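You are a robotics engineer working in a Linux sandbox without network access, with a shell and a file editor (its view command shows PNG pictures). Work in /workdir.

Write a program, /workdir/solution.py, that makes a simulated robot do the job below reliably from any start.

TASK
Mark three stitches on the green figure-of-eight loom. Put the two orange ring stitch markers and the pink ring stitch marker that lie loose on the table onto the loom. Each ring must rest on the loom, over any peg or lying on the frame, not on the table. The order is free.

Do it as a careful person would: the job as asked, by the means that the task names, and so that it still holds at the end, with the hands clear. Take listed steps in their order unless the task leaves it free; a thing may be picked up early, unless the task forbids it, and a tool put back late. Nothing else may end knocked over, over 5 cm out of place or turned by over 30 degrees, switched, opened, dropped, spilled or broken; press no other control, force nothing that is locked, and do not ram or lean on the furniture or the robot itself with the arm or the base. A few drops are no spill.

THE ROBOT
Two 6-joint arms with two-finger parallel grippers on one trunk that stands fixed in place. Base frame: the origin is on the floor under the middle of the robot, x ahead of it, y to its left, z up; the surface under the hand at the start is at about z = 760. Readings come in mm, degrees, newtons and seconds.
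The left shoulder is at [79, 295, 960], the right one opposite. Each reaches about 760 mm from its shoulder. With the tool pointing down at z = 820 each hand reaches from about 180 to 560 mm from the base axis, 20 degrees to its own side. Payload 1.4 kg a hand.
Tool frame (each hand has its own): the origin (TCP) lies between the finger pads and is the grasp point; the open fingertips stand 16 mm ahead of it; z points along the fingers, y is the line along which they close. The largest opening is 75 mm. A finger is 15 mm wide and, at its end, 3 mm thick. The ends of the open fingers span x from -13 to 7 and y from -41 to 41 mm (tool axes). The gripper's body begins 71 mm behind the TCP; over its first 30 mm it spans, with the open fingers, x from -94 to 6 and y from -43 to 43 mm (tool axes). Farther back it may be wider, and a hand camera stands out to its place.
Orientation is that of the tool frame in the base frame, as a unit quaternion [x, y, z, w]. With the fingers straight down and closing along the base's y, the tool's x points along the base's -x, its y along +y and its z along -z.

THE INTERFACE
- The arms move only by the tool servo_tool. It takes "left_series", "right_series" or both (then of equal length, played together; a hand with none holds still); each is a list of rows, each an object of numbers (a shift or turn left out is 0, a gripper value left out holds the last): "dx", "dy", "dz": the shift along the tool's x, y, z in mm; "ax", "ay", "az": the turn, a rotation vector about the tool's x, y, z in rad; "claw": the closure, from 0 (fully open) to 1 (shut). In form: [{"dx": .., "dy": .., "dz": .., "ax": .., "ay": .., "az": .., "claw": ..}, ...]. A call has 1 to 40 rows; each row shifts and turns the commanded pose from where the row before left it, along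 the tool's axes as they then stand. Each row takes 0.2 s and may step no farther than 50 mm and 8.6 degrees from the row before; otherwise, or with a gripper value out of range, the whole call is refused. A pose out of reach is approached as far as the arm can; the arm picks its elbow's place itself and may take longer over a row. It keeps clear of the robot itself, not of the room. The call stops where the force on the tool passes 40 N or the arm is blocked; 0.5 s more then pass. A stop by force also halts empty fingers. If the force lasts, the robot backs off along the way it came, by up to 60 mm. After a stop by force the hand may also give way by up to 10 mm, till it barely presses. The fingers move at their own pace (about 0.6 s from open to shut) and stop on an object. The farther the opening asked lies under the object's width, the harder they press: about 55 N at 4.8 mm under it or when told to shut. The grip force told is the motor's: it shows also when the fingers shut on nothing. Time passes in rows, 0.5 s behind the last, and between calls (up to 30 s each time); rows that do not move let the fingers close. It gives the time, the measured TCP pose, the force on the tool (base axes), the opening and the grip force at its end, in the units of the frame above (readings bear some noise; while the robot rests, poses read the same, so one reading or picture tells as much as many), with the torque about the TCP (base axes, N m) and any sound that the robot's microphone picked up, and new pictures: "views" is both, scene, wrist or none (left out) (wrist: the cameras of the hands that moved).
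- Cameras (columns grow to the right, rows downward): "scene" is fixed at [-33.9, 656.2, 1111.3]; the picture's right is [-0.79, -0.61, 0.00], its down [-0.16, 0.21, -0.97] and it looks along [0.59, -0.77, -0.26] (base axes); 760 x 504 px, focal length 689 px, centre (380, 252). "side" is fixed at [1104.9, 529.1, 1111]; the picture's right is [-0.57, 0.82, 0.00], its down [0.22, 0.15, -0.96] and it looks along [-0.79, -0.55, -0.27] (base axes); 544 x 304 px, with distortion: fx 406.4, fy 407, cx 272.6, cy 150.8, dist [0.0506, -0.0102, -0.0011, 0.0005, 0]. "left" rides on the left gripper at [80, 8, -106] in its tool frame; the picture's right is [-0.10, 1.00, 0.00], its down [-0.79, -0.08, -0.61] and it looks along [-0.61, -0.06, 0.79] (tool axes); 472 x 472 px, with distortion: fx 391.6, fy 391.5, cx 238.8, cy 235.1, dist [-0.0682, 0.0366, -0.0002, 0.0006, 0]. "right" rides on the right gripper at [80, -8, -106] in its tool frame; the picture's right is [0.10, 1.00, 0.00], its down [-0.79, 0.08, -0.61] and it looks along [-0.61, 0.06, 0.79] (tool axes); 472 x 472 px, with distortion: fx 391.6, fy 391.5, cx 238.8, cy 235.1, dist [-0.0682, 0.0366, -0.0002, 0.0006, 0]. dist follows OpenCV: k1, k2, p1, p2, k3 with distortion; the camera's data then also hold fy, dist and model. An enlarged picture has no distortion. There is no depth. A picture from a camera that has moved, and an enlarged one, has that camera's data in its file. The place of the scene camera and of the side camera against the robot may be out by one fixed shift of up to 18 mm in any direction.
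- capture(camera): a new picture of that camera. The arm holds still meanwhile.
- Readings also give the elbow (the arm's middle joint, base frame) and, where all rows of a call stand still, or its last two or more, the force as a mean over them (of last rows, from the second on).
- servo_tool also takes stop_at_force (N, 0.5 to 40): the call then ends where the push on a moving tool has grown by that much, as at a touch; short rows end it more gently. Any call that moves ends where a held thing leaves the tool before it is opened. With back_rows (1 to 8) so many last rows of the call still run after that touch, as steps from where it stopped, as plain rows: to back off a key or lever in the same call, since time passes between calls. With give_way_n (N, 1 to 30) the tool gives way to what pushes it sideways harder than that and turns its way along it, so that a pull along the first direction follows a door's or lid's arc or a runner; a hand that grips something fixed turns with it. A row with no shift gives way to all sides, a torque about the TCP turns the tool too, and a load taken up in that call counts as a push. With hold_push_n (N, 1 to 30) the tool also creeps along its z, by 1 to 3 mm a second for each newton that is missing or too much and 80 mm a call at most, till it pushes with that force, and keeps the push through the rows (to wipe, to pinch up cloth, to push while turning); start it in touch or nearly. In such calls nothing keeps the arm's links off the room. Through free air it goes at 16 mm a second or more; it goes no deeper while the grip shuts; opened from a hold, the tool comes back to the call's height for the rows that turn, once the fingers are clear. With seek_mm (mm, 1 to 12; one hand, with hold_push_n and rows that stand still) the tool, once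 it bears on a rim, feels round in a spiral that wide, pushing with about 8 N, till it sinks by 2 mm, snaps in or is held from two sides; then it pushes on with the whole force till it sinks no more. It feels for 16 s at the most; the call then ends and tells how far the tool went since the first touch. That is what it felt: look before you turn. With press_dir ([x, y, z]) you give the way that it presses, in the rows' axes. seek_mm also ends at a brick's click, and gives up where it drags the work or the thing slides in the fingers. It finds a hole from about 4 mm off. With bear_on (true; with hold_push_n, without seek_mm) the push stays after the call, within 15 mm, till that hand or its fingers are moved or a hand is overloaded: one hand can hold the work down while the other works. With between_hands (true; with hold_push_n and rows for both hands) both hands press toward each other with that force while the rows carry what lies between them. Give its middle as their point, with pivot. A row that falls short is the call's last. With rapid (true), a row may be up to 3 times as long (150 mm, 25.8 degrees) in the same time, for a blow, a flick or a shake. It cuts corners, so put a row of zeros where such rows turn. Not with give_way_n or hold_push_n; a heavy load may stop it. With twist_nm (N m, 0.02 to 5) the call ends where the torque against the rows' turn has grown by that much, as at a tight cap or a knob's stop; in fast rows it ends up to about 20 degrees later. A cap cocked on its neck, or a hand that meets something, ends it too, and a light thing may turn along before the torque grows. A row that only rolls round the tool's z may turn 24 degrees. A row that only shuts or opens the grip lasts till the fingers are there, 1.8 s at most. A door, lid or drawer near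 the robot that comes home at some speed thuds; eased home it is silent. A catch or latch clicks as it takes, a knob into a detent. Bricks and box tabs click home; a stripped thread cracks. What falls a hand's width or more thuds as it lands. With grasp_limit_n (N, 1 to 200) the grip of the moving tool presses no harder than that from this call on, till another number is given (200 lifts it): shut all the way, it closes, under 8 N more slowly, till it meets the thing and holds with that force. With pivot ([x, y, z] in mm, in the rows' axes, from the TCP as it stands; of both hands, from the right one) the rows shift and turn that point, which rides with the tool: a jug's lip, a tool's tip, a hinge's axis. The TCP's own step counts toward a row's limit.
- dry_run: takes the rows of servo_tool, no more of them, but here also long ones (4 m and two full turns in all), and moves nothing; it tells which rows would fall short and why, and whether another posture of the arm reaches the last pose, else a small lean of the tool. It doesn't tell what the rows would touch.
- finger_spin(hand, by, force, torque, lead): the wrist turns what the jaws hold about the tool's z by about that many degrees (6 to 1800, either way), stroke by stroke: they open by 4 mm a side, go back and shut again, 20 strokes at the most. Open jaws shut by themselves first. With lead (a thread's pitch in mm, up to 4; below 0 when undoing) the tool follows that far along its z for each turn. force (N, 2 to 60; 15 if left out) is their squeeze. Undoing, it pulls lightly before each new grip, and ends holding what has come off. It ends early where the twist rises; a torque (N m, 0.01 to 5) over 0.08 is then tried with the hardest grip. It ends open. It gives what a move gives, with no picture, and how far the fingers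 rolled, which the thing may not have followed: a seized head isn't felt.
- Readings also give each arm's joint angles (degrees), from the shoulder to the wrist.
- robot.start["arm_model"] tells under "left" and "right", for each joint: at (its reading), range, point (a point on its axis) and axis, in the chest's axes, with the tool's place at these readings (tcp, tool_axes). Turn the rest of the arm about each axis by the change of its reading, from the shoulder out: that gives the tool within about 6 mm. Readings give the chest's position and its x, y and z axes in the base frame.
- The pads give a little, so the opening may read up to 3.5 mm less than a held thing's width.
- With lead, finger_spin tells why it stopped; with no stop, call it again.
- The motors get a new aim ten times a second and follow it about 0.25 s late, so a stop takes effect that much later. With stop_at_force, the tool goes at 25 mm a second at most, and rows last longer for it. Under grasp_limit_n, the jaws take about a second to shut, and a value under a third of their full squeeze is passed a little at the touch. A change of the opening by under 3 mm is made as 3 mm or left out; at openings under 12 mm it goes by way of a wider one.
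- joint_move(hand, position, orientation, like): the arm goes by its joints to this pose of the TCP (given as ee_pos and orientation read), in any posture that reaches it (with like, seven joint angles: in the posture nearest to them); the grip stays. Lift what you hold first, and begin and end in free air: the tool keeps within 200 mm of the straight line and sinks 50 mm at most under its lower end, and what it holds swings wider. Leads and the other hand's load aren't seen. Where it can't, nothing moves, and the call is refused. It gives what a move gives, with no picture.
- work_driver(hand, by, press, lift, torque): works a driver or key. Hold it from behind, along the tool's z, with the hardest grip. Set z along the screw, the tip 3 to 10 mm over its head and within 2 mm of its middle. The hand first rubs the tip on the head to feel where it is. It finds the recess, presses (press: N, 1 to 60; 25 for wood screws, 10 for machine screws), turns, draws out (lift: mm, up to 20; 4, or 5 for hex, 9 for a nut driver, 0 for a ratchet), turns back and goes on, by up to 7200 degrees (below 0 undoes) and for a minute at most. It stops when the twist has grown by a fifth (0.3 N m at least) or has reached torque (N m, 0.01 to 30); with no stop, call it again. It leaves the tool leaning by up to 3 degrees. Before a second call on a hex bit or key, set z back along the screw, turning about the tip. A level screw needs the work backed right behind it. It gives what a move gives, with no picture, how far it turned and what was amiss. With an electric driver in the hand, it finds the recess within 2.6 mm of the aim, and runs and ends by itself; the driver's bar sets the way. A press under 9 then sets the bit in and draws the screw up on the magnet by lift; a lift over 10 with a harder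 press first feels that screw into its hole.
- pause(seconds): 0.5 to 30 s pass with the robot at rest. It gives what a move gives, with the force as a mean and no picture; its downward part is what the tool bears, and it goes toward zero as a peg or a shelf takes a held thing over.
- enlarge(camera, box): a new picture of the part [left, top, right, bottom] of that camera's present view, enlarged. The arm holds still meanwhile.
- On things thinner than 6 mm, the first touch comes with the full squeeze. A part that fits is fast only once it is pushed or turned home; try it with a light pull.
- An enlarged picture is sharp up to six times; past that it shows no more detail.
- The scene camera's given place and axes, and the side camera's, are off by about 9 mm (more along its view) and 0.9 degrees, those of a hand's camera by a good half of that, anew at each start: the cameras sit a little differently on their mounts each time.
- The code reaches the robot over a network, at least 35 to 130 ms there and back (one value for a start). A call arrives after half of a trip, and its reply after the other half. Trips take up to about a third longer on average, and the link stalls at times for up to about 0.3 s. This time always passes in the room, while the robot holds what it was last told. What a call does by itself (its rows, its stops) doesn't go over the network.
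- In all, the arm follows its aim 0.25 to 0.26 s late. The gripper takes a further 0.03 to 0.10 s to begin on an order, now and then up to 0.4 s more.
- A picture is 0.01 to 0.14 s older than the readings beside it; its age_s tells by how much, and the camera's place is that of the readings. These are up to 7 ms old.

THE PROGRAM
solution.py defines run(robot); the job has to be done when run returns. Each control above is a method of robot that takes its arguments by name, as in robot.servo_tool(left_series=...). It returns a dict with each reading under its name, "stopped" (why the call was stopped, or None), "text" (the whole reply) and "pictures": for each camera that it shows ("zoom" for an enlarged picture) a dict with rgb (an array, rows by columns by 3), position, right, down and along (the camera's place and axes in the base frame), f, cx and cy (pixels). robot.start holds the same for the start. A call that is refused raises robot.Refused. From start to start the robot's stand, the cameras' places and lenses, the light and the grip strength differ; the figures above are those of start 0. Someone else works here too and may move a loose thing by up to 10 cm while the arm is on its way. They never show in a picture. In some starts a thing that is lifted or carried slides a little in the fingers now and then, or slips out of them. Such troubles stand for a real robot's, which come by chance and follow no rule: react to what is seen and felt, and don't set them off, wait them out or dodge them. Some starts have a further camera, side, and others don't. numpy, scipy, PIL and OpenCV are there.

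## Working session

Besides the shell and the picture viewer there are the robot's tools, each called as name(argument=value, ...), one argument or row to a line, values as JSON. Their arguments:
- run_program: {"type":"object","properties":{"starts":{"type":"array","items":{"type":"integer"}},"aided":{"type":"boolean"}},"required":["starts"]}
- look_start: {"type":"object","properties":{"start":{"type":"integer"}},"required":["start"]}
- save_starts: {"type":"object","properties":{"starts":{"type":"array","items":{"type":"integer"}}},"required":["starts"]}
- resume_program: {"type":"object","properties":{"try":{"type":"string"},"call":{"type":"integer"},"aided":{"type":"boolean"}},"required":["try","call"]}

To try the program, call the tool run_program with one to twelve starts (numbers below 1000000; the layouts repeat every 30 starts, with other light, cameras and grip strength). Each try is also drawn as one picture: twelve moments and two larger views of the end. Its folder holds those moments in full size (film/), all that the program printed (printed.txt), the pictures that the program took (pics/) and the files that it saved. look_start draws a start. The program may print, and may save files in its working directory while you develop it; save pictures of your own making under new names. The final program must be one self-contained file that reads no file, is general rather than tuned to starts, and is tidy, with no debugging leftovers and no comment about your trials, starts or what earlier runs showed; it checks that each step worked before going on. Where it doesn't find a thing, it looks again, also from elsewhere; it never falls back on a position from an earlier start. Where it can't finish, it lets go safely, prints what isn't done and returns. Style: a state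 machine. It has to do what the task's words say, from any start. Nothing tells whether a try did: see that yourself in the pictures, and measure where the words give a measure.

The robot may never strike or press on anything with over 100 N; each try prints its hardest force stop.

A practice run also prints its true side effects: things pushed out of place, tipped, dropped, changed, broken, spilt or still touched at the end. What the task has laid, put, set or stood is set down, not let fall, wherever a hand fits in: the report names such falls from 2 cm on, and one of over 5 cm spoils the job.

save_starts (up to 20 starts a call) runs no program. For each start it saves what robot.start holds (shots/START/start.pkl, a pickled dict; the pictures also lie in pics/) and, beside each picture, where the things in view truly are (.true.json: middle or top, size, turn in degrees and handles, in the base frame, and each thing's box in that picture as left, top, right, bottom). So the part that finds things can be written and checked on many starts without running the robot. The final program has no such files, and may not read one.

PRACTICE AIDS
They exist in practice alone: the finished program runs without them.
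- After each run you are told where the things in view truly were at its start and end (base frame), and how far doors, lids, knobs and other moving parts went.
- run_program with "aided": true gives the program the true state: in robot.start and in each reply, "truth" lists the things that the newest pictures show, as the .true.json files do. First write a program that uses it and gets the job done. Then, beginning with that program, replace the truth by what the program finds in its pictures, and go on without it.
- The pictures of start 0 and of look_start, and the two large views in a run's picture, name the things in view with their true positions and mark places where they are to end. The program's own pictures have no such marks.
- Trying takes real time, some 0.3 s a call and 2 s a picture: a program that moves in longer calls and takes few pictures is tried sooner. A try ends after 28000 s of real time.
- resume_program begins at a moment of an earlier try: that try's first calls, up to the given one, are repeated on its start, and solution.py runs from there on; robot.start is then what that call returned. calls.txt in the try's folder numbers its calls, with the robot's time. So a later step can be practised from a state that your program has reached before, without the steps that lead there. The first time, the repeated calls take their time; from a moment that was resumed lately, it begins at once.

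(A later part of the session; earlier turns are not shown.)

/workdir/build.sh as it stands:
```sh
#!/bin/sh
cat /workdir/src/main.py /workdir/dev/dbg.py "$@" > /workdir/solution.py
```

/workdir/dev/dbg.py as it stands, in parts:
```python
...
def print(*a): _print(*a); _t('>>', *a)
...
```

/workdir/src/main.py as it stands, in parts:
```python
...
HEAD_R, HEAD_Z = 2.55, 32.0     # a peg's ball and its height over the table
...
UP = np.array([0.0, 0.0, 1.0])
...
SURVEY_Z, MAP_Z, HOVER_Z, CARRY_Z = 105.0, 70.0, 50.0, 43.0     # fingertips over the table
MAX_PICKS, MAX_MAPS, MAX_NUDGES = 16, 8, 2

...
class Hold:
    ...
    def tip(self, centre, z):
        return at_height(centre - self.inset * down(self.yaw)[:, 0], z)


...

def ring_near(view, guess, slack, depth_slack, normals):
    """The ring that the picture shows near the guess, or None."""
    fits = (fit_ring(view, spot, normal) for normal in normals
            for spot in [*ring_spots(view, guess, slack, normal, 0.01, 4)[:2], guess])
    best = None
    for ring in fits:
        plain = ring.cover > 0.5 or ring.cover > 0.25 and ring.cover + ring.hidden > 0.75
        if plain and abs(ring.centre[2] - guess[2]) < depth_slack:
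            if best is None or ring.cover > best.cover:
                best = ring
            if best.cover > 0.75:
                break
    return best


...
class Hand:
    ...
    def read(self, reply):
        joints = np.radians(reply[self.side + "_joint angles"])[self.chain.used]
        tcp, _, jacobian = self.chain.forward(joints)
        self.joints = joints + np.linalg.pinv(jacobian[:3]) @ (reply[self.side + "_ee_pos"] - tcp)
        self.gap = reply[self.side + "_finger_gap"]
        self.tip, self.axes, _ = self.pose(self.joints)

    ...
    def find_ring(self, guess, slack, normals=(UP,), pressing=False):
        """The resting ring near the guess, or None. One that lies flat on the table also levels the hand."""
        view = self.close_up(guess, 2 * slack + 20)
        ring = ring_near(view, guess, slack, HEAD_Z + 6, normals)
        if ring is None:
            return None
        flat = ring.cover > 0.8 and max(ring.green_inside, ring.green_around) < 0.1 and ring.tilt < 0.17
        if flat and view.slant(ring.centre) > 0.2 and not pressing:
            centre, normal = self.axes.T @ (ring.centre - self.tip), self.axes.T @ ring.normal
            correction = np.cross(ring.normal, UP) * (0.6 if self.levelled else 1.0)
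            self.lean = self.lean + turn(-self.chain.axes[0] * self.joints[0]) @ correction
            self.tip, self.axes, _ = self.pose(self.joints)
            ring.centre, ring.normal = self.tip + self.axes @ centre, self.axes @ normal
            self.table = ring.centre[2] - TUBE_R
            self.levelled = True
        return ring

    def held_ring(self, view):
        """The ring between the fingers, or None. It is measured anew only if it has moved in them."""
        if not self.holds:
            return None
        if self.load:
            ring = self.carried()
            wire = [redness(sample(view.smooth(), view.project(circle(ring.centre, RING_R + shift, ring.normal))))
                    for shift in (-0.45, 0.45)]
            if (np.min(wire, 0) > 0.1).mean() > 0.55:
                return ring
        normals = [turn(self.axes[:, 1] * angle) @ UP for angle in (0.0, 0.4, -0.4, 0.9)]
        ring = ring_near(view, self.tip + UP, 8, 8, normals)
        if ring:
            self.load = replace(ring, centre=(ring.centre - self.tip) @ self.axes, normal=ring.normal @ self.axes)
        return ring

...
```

```bash
cd /workdir && cat dev/dbg.py && cat dev/drop.py && cat dev/summ.py && sed -n 1,40p runs/017_start15/trace.txt | cut -c1-220
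```

```text
# ======================= development wrapper (not part of the final program)
import pickle as _pk, traceback as _tb
np.set_printoptions(precision=2, suppress=True, linewidth=220)
_L = dict(pics=[], moves=[], fits=[], tracks=[], calls=[]); _F = open('trace.txt', 'w'); _S = dict(truth=None, t=0)
_print = print
def _t(*a): _print(*a, file=_F, flush=True)
def print(*a): _print(*a); _t('>>', *a)
def _rings(tr): return [[round(v) for v in t['centre']] + [t.get('tilt')] for t in tr or [] if t['name'].startswith('ring') and t['centre'][1] > -220]
class _R:
    def __init__(s, r): s.r = r; s.start = r.start; s.Refused = r.Refused; s.n = 0
    def __getattr__(s, k):
        def f(**kw):
            rep = getattr(s.r, k)(**kw); s.n += 1
            if 't' in rep: _S['t'] = rep['t']; _S['rep'] = rep
            if rep.get('stopped'): _t('   STOPPED', rep['stopped'], '|', rep['text'][:600].replace('\n', ' ; '))
            if k in ('capture', 'enlarge'):
                h = _S['job'].hand; pic = dict(list(rep['pictures'].values())[0])
                ok, pic['jpg'] = cv2.imencode('.png', pic.pop('rgb'))
                v = h.view(h.lens)
                _L['pics'].append(dict(pic=pic, state=_S['state'], pos=v.position, axes=v.axes, tip=h.tip.copy(), tool=h.axes.copy(), table=h.table, gap=h.gap, call=s.n, truth=rep.get('truth')))
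                _S['truth'] = rep.get('truth')
            return rep
        return f
def _wrap(obj, name, after):
    f = obj[name] if isinstance(obj, dict) else getattr(obj, name)
    def g(*a, **k):
        r = f(*a, **k); after(r, *a, **k); return r
    if isinstance(obj, dict): obj[name] = g
    else: setattr(obj, name, g)
def _mv(r, h, tip, yaw=None, pressing=False):
    rep = _S['rep']
    _t(f"   move t={_S['t']} {h.side[0]} to {tip} yaw {np.degrees(h.yaw):.0f} elb {np.degrees(h.joints[2]):.0f} err {h.tip - tip} tilt {np.degrees(h.axes[:2, 2])} F {rep[h.side + '_force']} gap {h.gap}", '' if r else 'STOP')
    _L['moves'].append(dict(side=h.side, tip=tip, got=h.tip.copy(), q=h.joints.copy(), cmd=h.command.copy(), sent=_S.get('sent'), q0=_S.get('q0'), goal=h.posture(tip, h.yaw if yaw is None else yaw), ok=r, pressing=pressing, state=_S['state']))
def _rn(r, view, guess, slack, *a, **k):
    h = _S['job'].hand; i = len(_L['pics']) - 1
    _L['fits'].append(dict(i=i, guess=np.array(guess), slack=slack, a=a, got=r and dict(vars(r))))
    if r is None: _t(f"   #{i} no ring near {guess}", _rings(_S['truth'])); return
    _t(f"   #{i} ring {r.centre} rel {h.axes.T @ (r.centre - h.tip)} n {np.degrees(h.axes.T @ r.normal)[:2]} cover {r.cover:.2f}+{r.hidden:.2f} {r.colour} green {r.green_inside:.2f} {r.green_around:.2f}",
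       min(_rings(_S['truth']), key=lambda c: np.linalg.norm(c[:3] - r.centre), default=''))
def _tp(r, view, peg, slack):
    _L['tracks'].append(dict(i=len(_L['pics']) - 1, head=peg.head.copy(), others=peg.others, got=r, slack=slack))
    _t("      peg", r, 'shift', None if r is None else r - peg.head, 'off ring', None if r is None else _S['job'].hand.axes.T @ (r - _S['job'].hand.carried().centre), min(_rings(_S['truth']), key=lambda c: np.linalg.norm(c[:3] - _S['job'].hand.tip), default=''))
_f0 = Hand.follow
def _fol(h, c):
    _S['sent'] = np.array(c); _S['q0'] = h.joints.copy(); return _f0(h, c)
Hand.follow = _fol
_wrap(Hand, 'move', _mv); _wrap(globals(), 'ring_near', _rn); _wrap(globals(), 'track_peg', _tp)
_wrap(Hand, 'grip', lambda r, h, gap: _t(f"   grip {gap} -> {h.gap} {_S['rep'][h.side + '_grasp_force']}"))
_wrap(Hand, 'calibrate', lambda r, h: _t('   calibrated', h.calibrated, h.camera_place))
_wrap(globals(), 'pegs_among', lambda r, heads: (_L.setdefault('maps', []).append((len(_L['pics']), heads)), _t('   heads', heads[:, :2].round().tolist() if len(heads) else [], len(r))))
def _state(name):
    f = getattr(Job, name)
    def g(self):
        _S['state'] = name; _t(f"{name} call {self.robot.n} table {self.hand.table:.1f} lean {np.degrees(self.hand.lean)}"); return f(self)
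    g.__name__ = name; setattr(Job, name, g)
for _n in 'prepare begin_round survey map_pegs plan change_hand approach grasp lift carry thread lower release make_room note_slip put_back recover finish'.split():
    if hasattr(Job, _n): _state(_n)
_wrap(Job, 'plan', lambda r, j: _t('   plan:', j.ring and j.ring.centre, j.peg and (j.peg.head, round(np.degrees(j.peg.yaw)), round(j.peg.strain), j.peg.rough), j.hold and (round(np.degrees(j.hold.yaw)), j.hold.gap, j.hold.inset), [(p.head[:2].round().tolist(), round(j.peg_cost(p)), p.rough) for p in j.pegs if j.peg_cost(p) < 200]))
def run(robot):
    job = _S['job'] = Job(_R(robot))
    try:
        _hook(job) if '_hook' in globals() else None
        job.run()
    except Exception:
        print(_tb.format_exc())
    _pk.dump(_L, open('log.pkl', 'wb'))
    _print('calls', job.robot.n, 'pics', len(_L['pics']), 't', _S['t'])


def _hook(job):
    import zlib
    seed = zlib.crc32(np.array(job.robot.start['left_ee_pos']).tobytes() + job.robot.start['pictures']['left']['rgb'][:4].tobytes()) + _SEED
    rng = np.random.default_rng(seed)
    carry = Job.carry; n = [0]
    def bad(self):
        hand, peg = self.hand, self.peg
        if n[0] >= _N: return carry(self)
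        n[0] += 1
        side = down(peg.yaw)[:, 1]; side = side * np.sign((self.ring.centre - peg.head) @ side)
        out, along = rng.uniform(*_OUT), rng.uniform(-9, 9)
        hand.move(at_height(peg.head + out * side + along * down(peg.yaw)[:, 0], hand.table + CARRY_Z), peg.yaw)
        print(f'DROP out {out:.1f} along {along:.1f}')
        hand.grip(17); hand.grip(0)
        return self.note_slip
    bad.__name__ = 'carry'; Job.carry = bad
import sys,re,glob,numpy as np
np.set_printoptions(precision=1,suppress=True,linewidth=200)
for run in sorted(sum((glob.glob(f'/workdir/runs/{a}*') for a in sys.argv[1:]),[])):
    st=None;out=[];first=[];cur=None;nf=0;cal=0;F=0
    for l in open(run+'/trace.txt'):
        if re.match(r'[a-z_]+ call',l):
            st=l.split()[0]
            if st=='approach': cur=dict(n=0,g='',re=[],miss=[],sh=None);out.append(cur)
        if 'calibrated False' in l: cal+=1
        m=re.search(r'F \[([^\]]+)\]',l)
        if m: F=max(F,np.linalg.norm(np.array(m[1].split(','),float)))
        m=re.search(r'#\d+ ring \[([^\]]+)\] rel \[([^\]]+)\] n \[([^\]]+)\]',l)
        if m:
            c,rel,n=(np.array(m[i].split(),float) for i in(1,2,3))
            if st=='survey' and len(first)<3: first.append(c[:2])
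            if st=='approach': cur['n']+=1
            if st=='grasp': cur['g']=rel
            if st in('thread','lower'): cur['re'].append(np.r_[rel,np.hypot(*n)])
        if 'no ring near' in l: nf+=1
        m=re.search(r'shift \[([^\]]+)\] off ring \[([^\]]+)\]',l)
        if m:
            o=np.array(m[2].split(),float)
            if cur['sh'] is None: cur['sh']=np.linalg.norm(np.array(m[1].split(),float))
            cur['miss'].append((np.hypot(*o[:2]),o[2]))
    first=np.array(sorted(first,key=lambda c:c[0]))
    print(run[-11:],'steps',np.diff(first,axis=0).ravel().round().astype(int),'nofit',nf,'calfail',cal,f'F {F:.0f}',
      'looks',[c['n'] for c in out],'gx',[round(float(c['g'][0]),1) for c in out if len(c['g'])],'shift',[round(float(c['sh']),1) for c in out if c['sh']],
      'miss',[round(float(max([m for m,h in c['miss'] if -5<h<3.5],default=-1)),1) for c in out if c['miss']],'re',[c['re'] for c in out if c['re']])
prepare call 0 table 760.0 lean [0. 0. 0.]
   move t=5.2 r to [ 269.76 -379.89  960.  ] yaw -17 elb 106 err [ 0.82 -1.46  2.4 ] tilt [ 0.27 -0.51] F [2.5, -0.3, 1.1] gap 74.9 
begin_round call 1 table 760.0 lean [0. 0. 0.]
survey call 1 table 760.0 lean [0. 0. 0.]
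   move t=8.1 l to [358.24  95.83 865.  ] yaw -0 elb 88 err [-0.62  0.39 -0.5 ] tilt [-0.28  0.05] F [-2.3, 2.0, 0.2] gap 74.9 
   grip 24 -> 24.5 0.0
   grip 50 -> 50.4 0.2
   grip 75.0 -> 74.9 0.0
   calibrated True [  76.7     5.16 -101.01]
   #7 ring [355.    50.71 760.46] rel [  2.27 -45.29 104.02] n [0.57 0.66] cover 1.00+0.00 pink green 0.00 0.00 
   #8 ring [420.68 113.27 759.99] rel [-63.95  16.09 104.3 ] n [0.46 0.47] cover 1.00+0.00 orange green 0.00 0.00 
   #9 ring [387.43  82.46 760.63] rel [-30.6  -14.53 103.65] n [0.24 0.73] cover 1.00+0.00 orange green 0.00 0.00 
survey call 15 table 759.7 lean [0.48 0.38 0.  ]
>> 0 on the loom, 3 loose
plan call 15 table 759.7 lean [0.48 0.38 0.  ]
   plan: [354.37  51.99 760.23] None None []
map_pegs call 15 table 759.7 lean [0.48 0.38 0.  ]
   move t=17.1 l to [343.5   14.07 829.69] yaw 0 elb 80 err [-1.05 -0.27  0.39] tilt [-0.17  0.  ] F [-2.9, 2.0, 0.4] gap 74.9 
   heads [[341.0, -51.0], [353.0, -40.0], [318.0, -33.0], [367.0, -29.0], [331.0, -21.0], [383.0, -20.0], [375.0, 8.0], [345.0, -11.0], [306.0, -46.0], [360.0, -1.0], [399.0, -12.0], [391.0, 16.0], [438.0, 17.0], [415.0,
plan call 22 table 759.7 lean [0.48 0.38 0.  ]
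   plan: [354.37  51.99 760.23] (array([375.25,   7.7 , 791.69]), 26, 0, np.False_) (26, 24, 0) [([353.0, -40.0], 189, np.True_), ([353.0, -40.0], 154, np.True_), ([375.0, 8.0], 34, np.False_), ([345.0, -11.0], 43, np.Fa
approach call 22 table 759.7 lean [0.48 0.38 0.  ]
   grip 24 -> 24.0 0.0
   move t=24.6 l to [354.37  51.99 809.69] yaw 26 elb 93 err [1.06 0.55 0.53] tilt [0.11 0.14] F [3.4, -2.9, -1.6] gap 24.0 
   #16 ring [356.56  51.97 761.33] rel [-0.62 -1.08 48.89] n [-0.06  0.09] cover 1.00+0.00 pink green 0.00 0.00 
   move t=26.4 l to [356.49  51.94 779.49] yaw 26 elb 95 err [0.14 0.17 0.18] tilt [ 0.12 -0.3 ] F [0.1, -0.3, 1.7] gap 24.0 
   #17 ring [355.89  51.29 760.97] rel [ 1.03 -0.31 18.7 ] n [-0.11 -0.24] cover 1.00+0.00 pink green 0.00 0.00 
   move t=28.1 l to [355.92  51.34 768.03] yaw 26 elb 95 err [-0.47 -0.09 -0.92] tilt [-0.17  0.16] F [0.3, 0.1, 1.9] gap 24.0 
   #18 ring [355.04  50.28 760.66] rel [ 0.78 -0.71  6.44] n [0.41 0.27] cover 1.00+0.00 pink green 0.00 0.00 
   move t=29.7 l to [354.97  50.26 762.94] yaw 26 elb 96 err [ 0.65 -0.72  0.02] tilt [0.07 0.16] F [0.7, 0.5, 2.2] gap 24.0 
   #19 ring [355.33  50.33 760.54] rel [-0.07  0.83  2.41] n [ 0.31 -0.14] cover 1.00+0.00 pink green 0.00 0.00 
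grasp call 31 table 759.9 lean [0.07 0.54 0.  ]
   move t=31.4 l to [355.27  50.24 754.87] yaw 26 elb 96 err [ 1.33 -0.31  5.89] tilt [-0.01 -0.25] F [0.6, -0.2, 5.9] gap 24.0 
   #20 ring [356.06  50.92 760.6 ] rel [0.05 1.12 0.15] n [ 0.24 -0.23] cover 1.00+0.00 pink green 0.00 0.00 
   grip 0 -> 12.5 13.3
lift call 34 table 759.9 lean [0.07 0.54 0.  ]
   move t=35.2 l to [355.7   50.5  802.87] yaw 26 elb 93 err [ 0.88 -0.29  0.99] tilt [ 0.3  -0.34] F [-0.3, 0.1, -1.7] gap 12.5 
   #21 ring [355.42  49.56 803.65] rel [ 1.33 -0.06  0.21] n [ 0.12 -0.29] cover 0.81+0.00 pink green 0.00 0.00 
carry call 36 table 759.9 lean [0.07 0.54 0.  ]
   move t=37.4 l to [376.41   8.34 802.87] yaw 26 elb 78 err [-1.54  0.13 -1.43] tilt [-0.09 -0.11] F [-3.8, 3.2, 0.9] gap 12.5 
```

```bash
cd /workdir && cat > dev/t5.py <<'E'
import re,glob,numpy as np
out={}
for run in sorted(glob.glob('runs/01[3-9]*')):
    try: L=open(run+'/trace.txt').read().split('\n')
    except: continue
    table=760
    for l in L:
        m=re.match(r'([a-z_]+) call \d+ table ([\d.]+) lean \[([^\]]+)\]',l)
        if m: st=m[1]; table=float(m[2]); lev=any(abs(np.array(m[3].split(),float))>0)
        m=re.search(r'#(\d+) ring \[([^\]]+)\].*cover ([\d.]+)',l)
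        if m and st in('survey','approach','grasp'):
            z=float(m[2].split()[2])
            out.setdefault((st,lev),[]).append((round(z-table,1),run[-11:],m[1],m[3]))
for k,v in out.items():
    v.sort(); print(k,len(v),v[:6],v[-3:])
E
python dev/t5.py
```

```text
('survey', False) 140 [(-3.0, '014_start11', '15', '0.62'), (-2.4, '016_start15', '99', '0.80'), (-1.6, '016_start16', '85', '0.97'), (-0.7, '015_start11', '15', '0.60'), (-0.5, '017_start21', '8', '0.98'), (-0.4, '/014_start9', '8', '1.00')] [(17.1, '016_start15', '224', '0.83'), (17.5, '016_start15', '205', '0.79'), (33.4, '018_start15', '86', '1.00')]
('approach', True) 571 [(-21.4, '018_start13', '177', '0.53'), (-18.3, '016_start13', '220', '0.69'), (-15.5, '016_start13', '229', '0.76'), (-10.0, '018_start13', '249', '0.59'), (-6.1, '018_start13', '248', '0.77'), (-1.7, '018_start13', '84', '1.00')] [(5.5, '018_start15', '233', '0.99'), (6.4, '018_start15', '232', '1.00'), (42.4, '018_start13', '143', '0.51')]
('grasp', True) 132 [(-2.6, '016_start13', '130', '0.68'), (-1.4, '018_start15', '236', '1.00'), (-0.7, '019_start13', '53', '1.00'), (-0.5, '019_start13', '142', '1.00'), (-0.3, '018_start13', '43', '1.00'), (-0.1, '017_start19', '40', '1.00')] [(1.2, '018_start13', '213', '0.76'), (1.5, '015_start10', '84', '1.00'), (1.5, '016_start17', '123', '0.77')]
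('survey', True) 568 [(-29.5, '019_start13', '90', '0.56'), (-16.7, '016_start15', '25', '0.60'), (-16.6, '018_start13', '183', '0.59'), (-7.0, '/013_start5', '137', '0.52'), (-5.9, '018_start13', '192', '0.90'), (-5.4, '018_start15', '144', '0.66')] [(29.6, '018_start15', '215', '1.00'), (30.2, '018_start15', '76', '0.97'), (31.1, '018_start15', '175', '1.00')]
('approach', False) 18 [(1.1, '016_start15', '206', '0.54'), (1.9, '016_start15', '89', '0.46'), (2.6, '016_start15', '88', '0.44'), (3.7, '016_start15', '87', '0.46'), (4.4, '016_start15', '111', '0.64'), (4.8, '016_start15', '110', '0.63')] [(9.1, '016_start15', '197', '1.00'), (9.5, '016_start15', '217', '0.68'), (9.9, '016_start15', '215', '0.67')]
('grasp', False) 3 [(0.5, '016_start15', '90', '0.44'), (4.3, '016_start15', '112', '0.63'), (8.5, '016_start15', '219', '0.68')] [(0.5, '016_start15', '90', '0.44'), (4.3, '016_start15', '112', '0.63'), (8.5, '016_start15', '219', '0.68')]
```

```bash
cd /workdir && grep -n -E "^map_pegs|heads|plan:|>>" runs/019_start13/trace.txt | cut -c1-330 | sed -n 1,60p; cat dev/showmap.py
```

```text
14:>> 0 on the loom, 3 to fetch
16:   plan: [354.47 -24.69 762.47] None None []
17:map_pegs call 15 table 761.8 lean [0.69 2.38 0.  ]
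19:   heads [[365.0, -107.0], [351.0, -118.0], [339.0, -130.0], [342.0, -89.0], [380.0, -97.0], [396.0, -89.0], [316.0, -112.0], [329.0, -100.0], [388.0, -62.0], [372.0, -70.0], [404.0, -55.0], [428.0, -75.0], [356.0, -79.0], [412.0, -82.0], [434.0, -60.0], [473.0, -59.0], [474.0, -112.0], [476.0, -23.0], [476.0, -39.0], [474.0,
21:   plan: [354.47 -24.69 762.47] (array([371.92, -70.14, 793.79]), 27, 0, np.False_) (27, 24, 0) [([365.0, -107.0], 178, np.True_), ([351.0, -118.0], 170, np.True_), ([342.0, -89.0], 45, np.False_), ([372.0, -70.0], 34, np.False_), ([356.0, -79.0], 38, np.False_), ([476.0, -23.0], 134, np.True_)]
40:>> DROP out 8.2 along -7.4
44:>> the ring has left the fingers
56:>> 0 on the loom, 3 to fetch
58:   plan: [370.48 -44.8  762.8 ] (array([371.92, -70.14, 793.79]), 27, 0, np.False_) None [([365.0, -107.0], 159, np.True_), ([351.0, -118.0], 152, np.True_), ([342.0, -89.0], 29, np.False_), ([372.0, -70.0], 13, np.False_), ([356.0, -79.0], 20, np.False_), ([412.0, -82.0], 198, np.True_), ([476.0, -23.0], 118, np.True_)]
60:>> easing the loom away from a ring
77:>> 0 on the loom, 3 to fetch
79:   plan: [369.63 -46.   763.12] None None []
80:map_pegs call 61 table 762.2 lean [0.77 2.03 0.  ]
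82:   heads [[367.0, -114.0], [342.0, -137.0], [353.0, -126.0], [382.0, -104.0], [330.0, -151.0], [398.0, -96.0], [405.0, -62.0], [413.0, -89.0], [344.0, -97.0], [389.0, -69.0], [373.0, -77.0], [358.0, -87.0], [318.0, -121.0], [331.0, -108.0], [436.0, -66.0], [503.0, -65.0], [429.0, -81.0], [474.0, -65.0]] 21
84:   plan: [369.63 -46.   763.12] (array([373.37, -77.38, 794.2 ]), 28, 0, np.False_) (28, 19, 0) [([367.0, -114.0], 161, np.False_), ([353.0, -126.0], 153, np.False_), ([344.0, -97.0], 31, np.False_), ([373.0, -77.0], 16, np.False_), ([358.0, -87.0], 22, np.False_), ([331.0, -108.0], 41, np.False_), ([331.0, -108.0], 119, np.T
103:>> DROP out 6.3 along -3.2
107:>> the ring has left the fingers
119:>> 0 on the loom, 3 to fetch
121:   plan: [342.71 -27.34 762.91] (array([373.37, -77.38, 794.2 ]), 28, 0, np.False_) (28, 24, 0) [([367.0, -114.0], 172, np.False_), ([353.0, -126.0], 162, np.False_), ([344.0, -97.0], 38, np.False_), ([373.0, -77.0], 29, np.False_), ([358.0, -87.0], 32, np.False_), ([331.0, -108.0], 45, np.False_), ([331.0, -108.0], 123, np.
142:>> DROP out 12.4 along 2.9
146:>> the ring has left the fingers
158:>> 0 on the loom, 3 to fetch
160:   plan: [367.83 -67.78 767.85] (array([344.02, -97.09, 794.2 ]), 36, 0, np.False_) None [([367.0, -114.0], 150, np.False_), ([353.0, -126.0], 142, np.False_), ([344.0, -97.0], 22, np.False_), ([373.0, -77.0], 56, np.False_), ([358.0, -87.0], 62, np.False_), ([331.0, -108.0], 32, np.False_), ([331.0, -108.0], 109, np.True_)]
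162:>> easing the loom away from a ring
179:>> 0 on the loom, 3 to fetch
181:   plan: [368.88 -70.11 763.28] None None []
182:map_pegs call 134 table 762.3 lean [0.48 2.54 0.  ]
184:   heads [[372.0, -128.0], [359.0, -140.0], [387.0, -117.0], [417.0, -100.0], [348.0, -152.0], [402.0, -108.0], [433.0, -92.0], [409.0, -74.0], [349.0, -111.0], [363.0, -100.0], [393.0, -81.0], [377.0, -90.0], [336.0, -123.0], [324.0, -136.0], [505.0, -73.0], [439.0, -77.0], [506.0, -91.0], [477.0, -74.0], [331.0, -159.0], [
186:   plan: [368.88 -70.11 763.28] (array([ 362.61, -100.27,  794.3 ]), 34, 2, np.False_) None [([349.0, -111.0], 28, np.False_), ([349.0, -111.0], 122, np.True_), ([363.0, -100.0], 26, np.False_), ([377.0, -90.0], 86, np.False_), ([336.0, -123.0], 62, np.True_)]
188:>> easing the loom away from a ring
205:>> 0 on the loom, 3 to fetch
207:   plan: [369.35 -70.28 763.21] None None []
208:map_pegs call 155 table 762.1 lean [0.6  2.15 0.  ]
210:   heads [[353.0, -161.0], [364.0, -149.0], [407.0, -116.0], [378.0, -136.0], [392.0, -125.0], [342.0, -175.0], [422.0, -108.0], [438.0, -100.0], [354.0, -120.0], [413.0, -82.0], [382.0, -99.0], [367.0, -109.0], [397.0, -90.0], [341.0, -132.0], [509.0, -79.0], [443.0, -84.0], [481.0, -80.0], [484.0, -98.0], [482.0, -44.0]] 1
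212:   plan: [369.35 -70.28 763.21] (array([ 353.51, -120.48,  794.08]), 40, 6, np.False_) (40, 19, 0) [([354.0, -120.0], 54, np.False_), ([382.0, -99.0], 71, np.False_), ([367.0, -109.0], 57, np.False_)]
231:>> DROP out 4.7 along -2.6
235:>> the ring has left the fingers
247:>> 0 on the loom, 3 to fetch
249:   plan: [ 344.99 -110.25  733.39] (array([381.61, -98.99, 794.08]), 31, 14, np.False_) None [([354.0, -120.0], 82, np.False_), ([382.0, -99.0], 77, np.False_), ([367.0, -109.0], 99, np.False_)]
251:>> easing the loom away from a ring
270:>> 0 on the loom, 3 to fetch
272:   plan: [ 336.38 -112.97  764.57] None None []
273:map_pegs call 203 table 763.7 lean [1.17 2.51 0.  ]
275:   heads [[387.0, -148.0], [405.0, -101.0], [390.0, -111.0], [350.0, -146.0], [401.0, -137.0], [375.0, -122.0], [431.0, -119.0], [311.0, -203.0], [305.0, -219.0], [416.0, -127.0], [363.0, -174.0], [339.0, -159.0], [374.0, -161.0], [300.0, -237.0], [319.0, -188.0], [362.0, -133.0], [353.0, -189.0], [328.0, -173.0]] 28
277:   plan: [ 336.38 -112.97  764.57] (array([ 389.7 , -110.87,  795.69]), -142, 20, np.False_) (-142, 24, 0) [([390.0, -111.0], 108, np.False_), ([328.0, -173.0], 195, np.True_)]
316:>> pink ring set down over a peg
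325:>> 1 on the loom, 2 to fetch
327:   plan: [420.12  36.69 763.96] (array([ 328.34, -172.78,  795.69]), 52, 21, np.True_) (-142, 24, 0) []
328:map_pegs call 247 table 763.1 lean [1.52 2.9  0.  ]
330:   heads [[376.0, -162.0], [366.0, -175.0], [355.0, -189.0], [346.0, -204.0], [352.0, -146.0], [339.0, -219.0], [307.0, -219.0], [333.0, -235.0], [314.0, -204.0], [331.0, -174.0], [322.0, -188.0], [303.0, -236.0], [341.0, -160.0], [330.0, -252.0], [380.0, -102.0]] 20
332:   plan: [420.12  36.69 763.96] None (-142, 24, 0) []
333:map_pegs call 253 table 763.1 lean [1.52 2.9  0.  ]
335:   heads [[491.0, -45.0], [493.0, -27.0], [519.0, -61.0], [519.0, -43.0], [449.0, -102.0], [502.0, 8.0], [531.0, 9.0], [520.0, -79.0], [521.0, -25.0], [434.0, -111.0], [526.0, -8.0], [509.0, 24.0], [497.0, -9.0], [492.0, -61.0], [517.0, 39.0], [423.0, -85.0], [402.0, -91.0], [393.0, -104.0], [454.0, -86.0], [419.0, -120.0]] 
337:   plan: [420.12  36.69 763.96] (array([508.72,  24.03, 795.08]), 61, 17, np.True_) (-142, 24, 0) [([509.0, 24.0], 194, np.True_)]
338:map_pegs call 261 table 763.1 lean [1.52 2.9  0.  ]
340:   heads [[520.0, -21.0], [517.0, 42.0], [518.0, -39.0], [518.0, -56.0], [577.0, 104.0], [538.0, 28.0], [527.0, 57.0], [496.0, -5.0], [563.0, 93.0], [549.0, 42.0], [592.0, 113.0], [524.0, -4.0], [550.0, 82.0], [493.0, -23.0], [559.0, 55.0], [530.0, 12.0], [607.0, 120.0], [502.0, 12.0], [572.0, 67.0], [508.0, 27.0], [538.0, 7
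342:   plan: [420.12  36.69 763.96] (array([501.86,  11.62, 795.08]), 69, 11, np.False_) (69, 24, 0) [([517.0, 42.0], 139, np.False_), ([496.0, -5.0], 92, np.False_), ([550.0, 82.0], 197, np.True_), ([502.0, 12.0], 90, np.False_), ([508.0, 27.0], 113, np.False_), ([538.0, 71.0], 187, np.True_)]
381:>> orange ring set down over a peg
390:>> 2 on the loom, 1 to fetch
392:   plan: [386.67   5.01 763.33] (array([496.45,  -5.49, 795.08]), 72, 12, np.False_) (72, 24, 0) [([517.0, 42.0], 156, np.False_), ([496.0, -5.0], 154, np.False_), ([508.0, 27.0], 178, np.False_)]
import sys,pickle;sys.path.insert(0,'/workdir/src')
from main import *
def load(run):
    L=pickle.load(open(f'/workdir/runs/{run}/log.pkl','rb'))
    for p in L['pics']:
        p['pic']['rgb']=cv2.imdecode(p['pic']['jpg'],1);p['view']=View(p['pic'],p['pos'],p['axes'])
    return L
def bgr(p,g=0.8): return (255*(p['pic']['rgb'][:,:,::-1]/255.)**g).astype(np.uint8).copy()
def sheet(ims,cols,size=None):
    if size: ims=[cv2.resize(i,(size,size),interpolation=cv2.INTER_AREA) for i in ims]
    while len(ims)%cols: ims.append(ims[0]*0)
    cv2.imwrite('/workdir/view/a.png',np.vstack([np.hstack(ims[i:i+cols]) for i in range(0,len(ims),cols)]))
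if __name__=='__main__':
    L=load(sys.argv[1]);ims=[]
    if sys.argv[2]=='map':
        n,heads=L['maps'][int(sys.argv[3])];i=n-1
        while L['pics'][i-1]['state']=='map_pegs' and 'dist' not in L['pics'][i]['pic']: i-=1
        for k in range(i,n):
            p=L['pics'][k];im=bgr(p)
            for h in heads:
                if p['view'].sees(h): cv2.circle(im,tuple(p['view'].project(h).astype(int)),2,(0,0,255),-1)
            cv2.putText(im,str(k),(3,14),0,0.5,(0,255,255));ims.append(im)
        sheet(ims,4,354)
    else:
        for k in map(int,sys.argv[4:]):
            im=bgr(L['pics'][k]);cv2.putText(im,f"{k} {L['pics'][k]['state']}",(3,18),0,0.7,(0,255,255));ims.append(im)
        sheet(ims,int(sys.argv[2]),int(sys.argv[3]))
```

```bash
cd /workdir && python - <<'E'
s=open('src/main.py').read()
s=s.replace("MAX_PICKS, MAX_MAPS, MAX_NUDGES = 16, 8, 2","MAX_PICKS, MAX_MAPS, MAX_NUDGES = 16, 8, 3")
s=s.replace('''def ring_near(view, guess, slack, depth_slack, normals):
    """The ring that the picture shows near the guess, or None."""''','''def ring_near(view, guess, slack, low, high, normals):
    """The ring that the picture shows near the guess and between the two heights, or None."""''')
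s=s.replace("if plain and abs(ring.centre[2] - guess[2]) < depth_slack:","if plain and low < ring.centre[2] < high:")
s=s.replace("""        ring = ring_near(view, guess, slack, HEAD_Z + 6, normals)
""","""        doubt = 0 if self.levelled else 25
        ring = ring_near(view, guess, slack, self.table - 9 - doubt, self.table + HEAD_Z + 5 + doubt, normals)
""")
s=s.replace("ring = ring_near(view, self.tip + UP, 8, 8, normals)","ring = ring_near(view, self.tip + UP, 8, self.tip[2] - 7, self.tip[2] + 9, normals)")
open('src/main.py','w').write(s)
E
grep -n "ring_near" src/main.py; ./build.sh; python -c "import ast;ast.parse(open('solution.py').read())"
```

```text
309:def ring_near(view, guess, slack, low, high, normals):
665:        ring = ring_near(view, guess, slack, self.table - 9 - doubt, self.table + HEAD_Z + 5 + doubt, normals)
690:        ring = ring_near(view, self.tip + UP, 8, self.tip[2] - 7, self.tip[2] + 9, normals)
```

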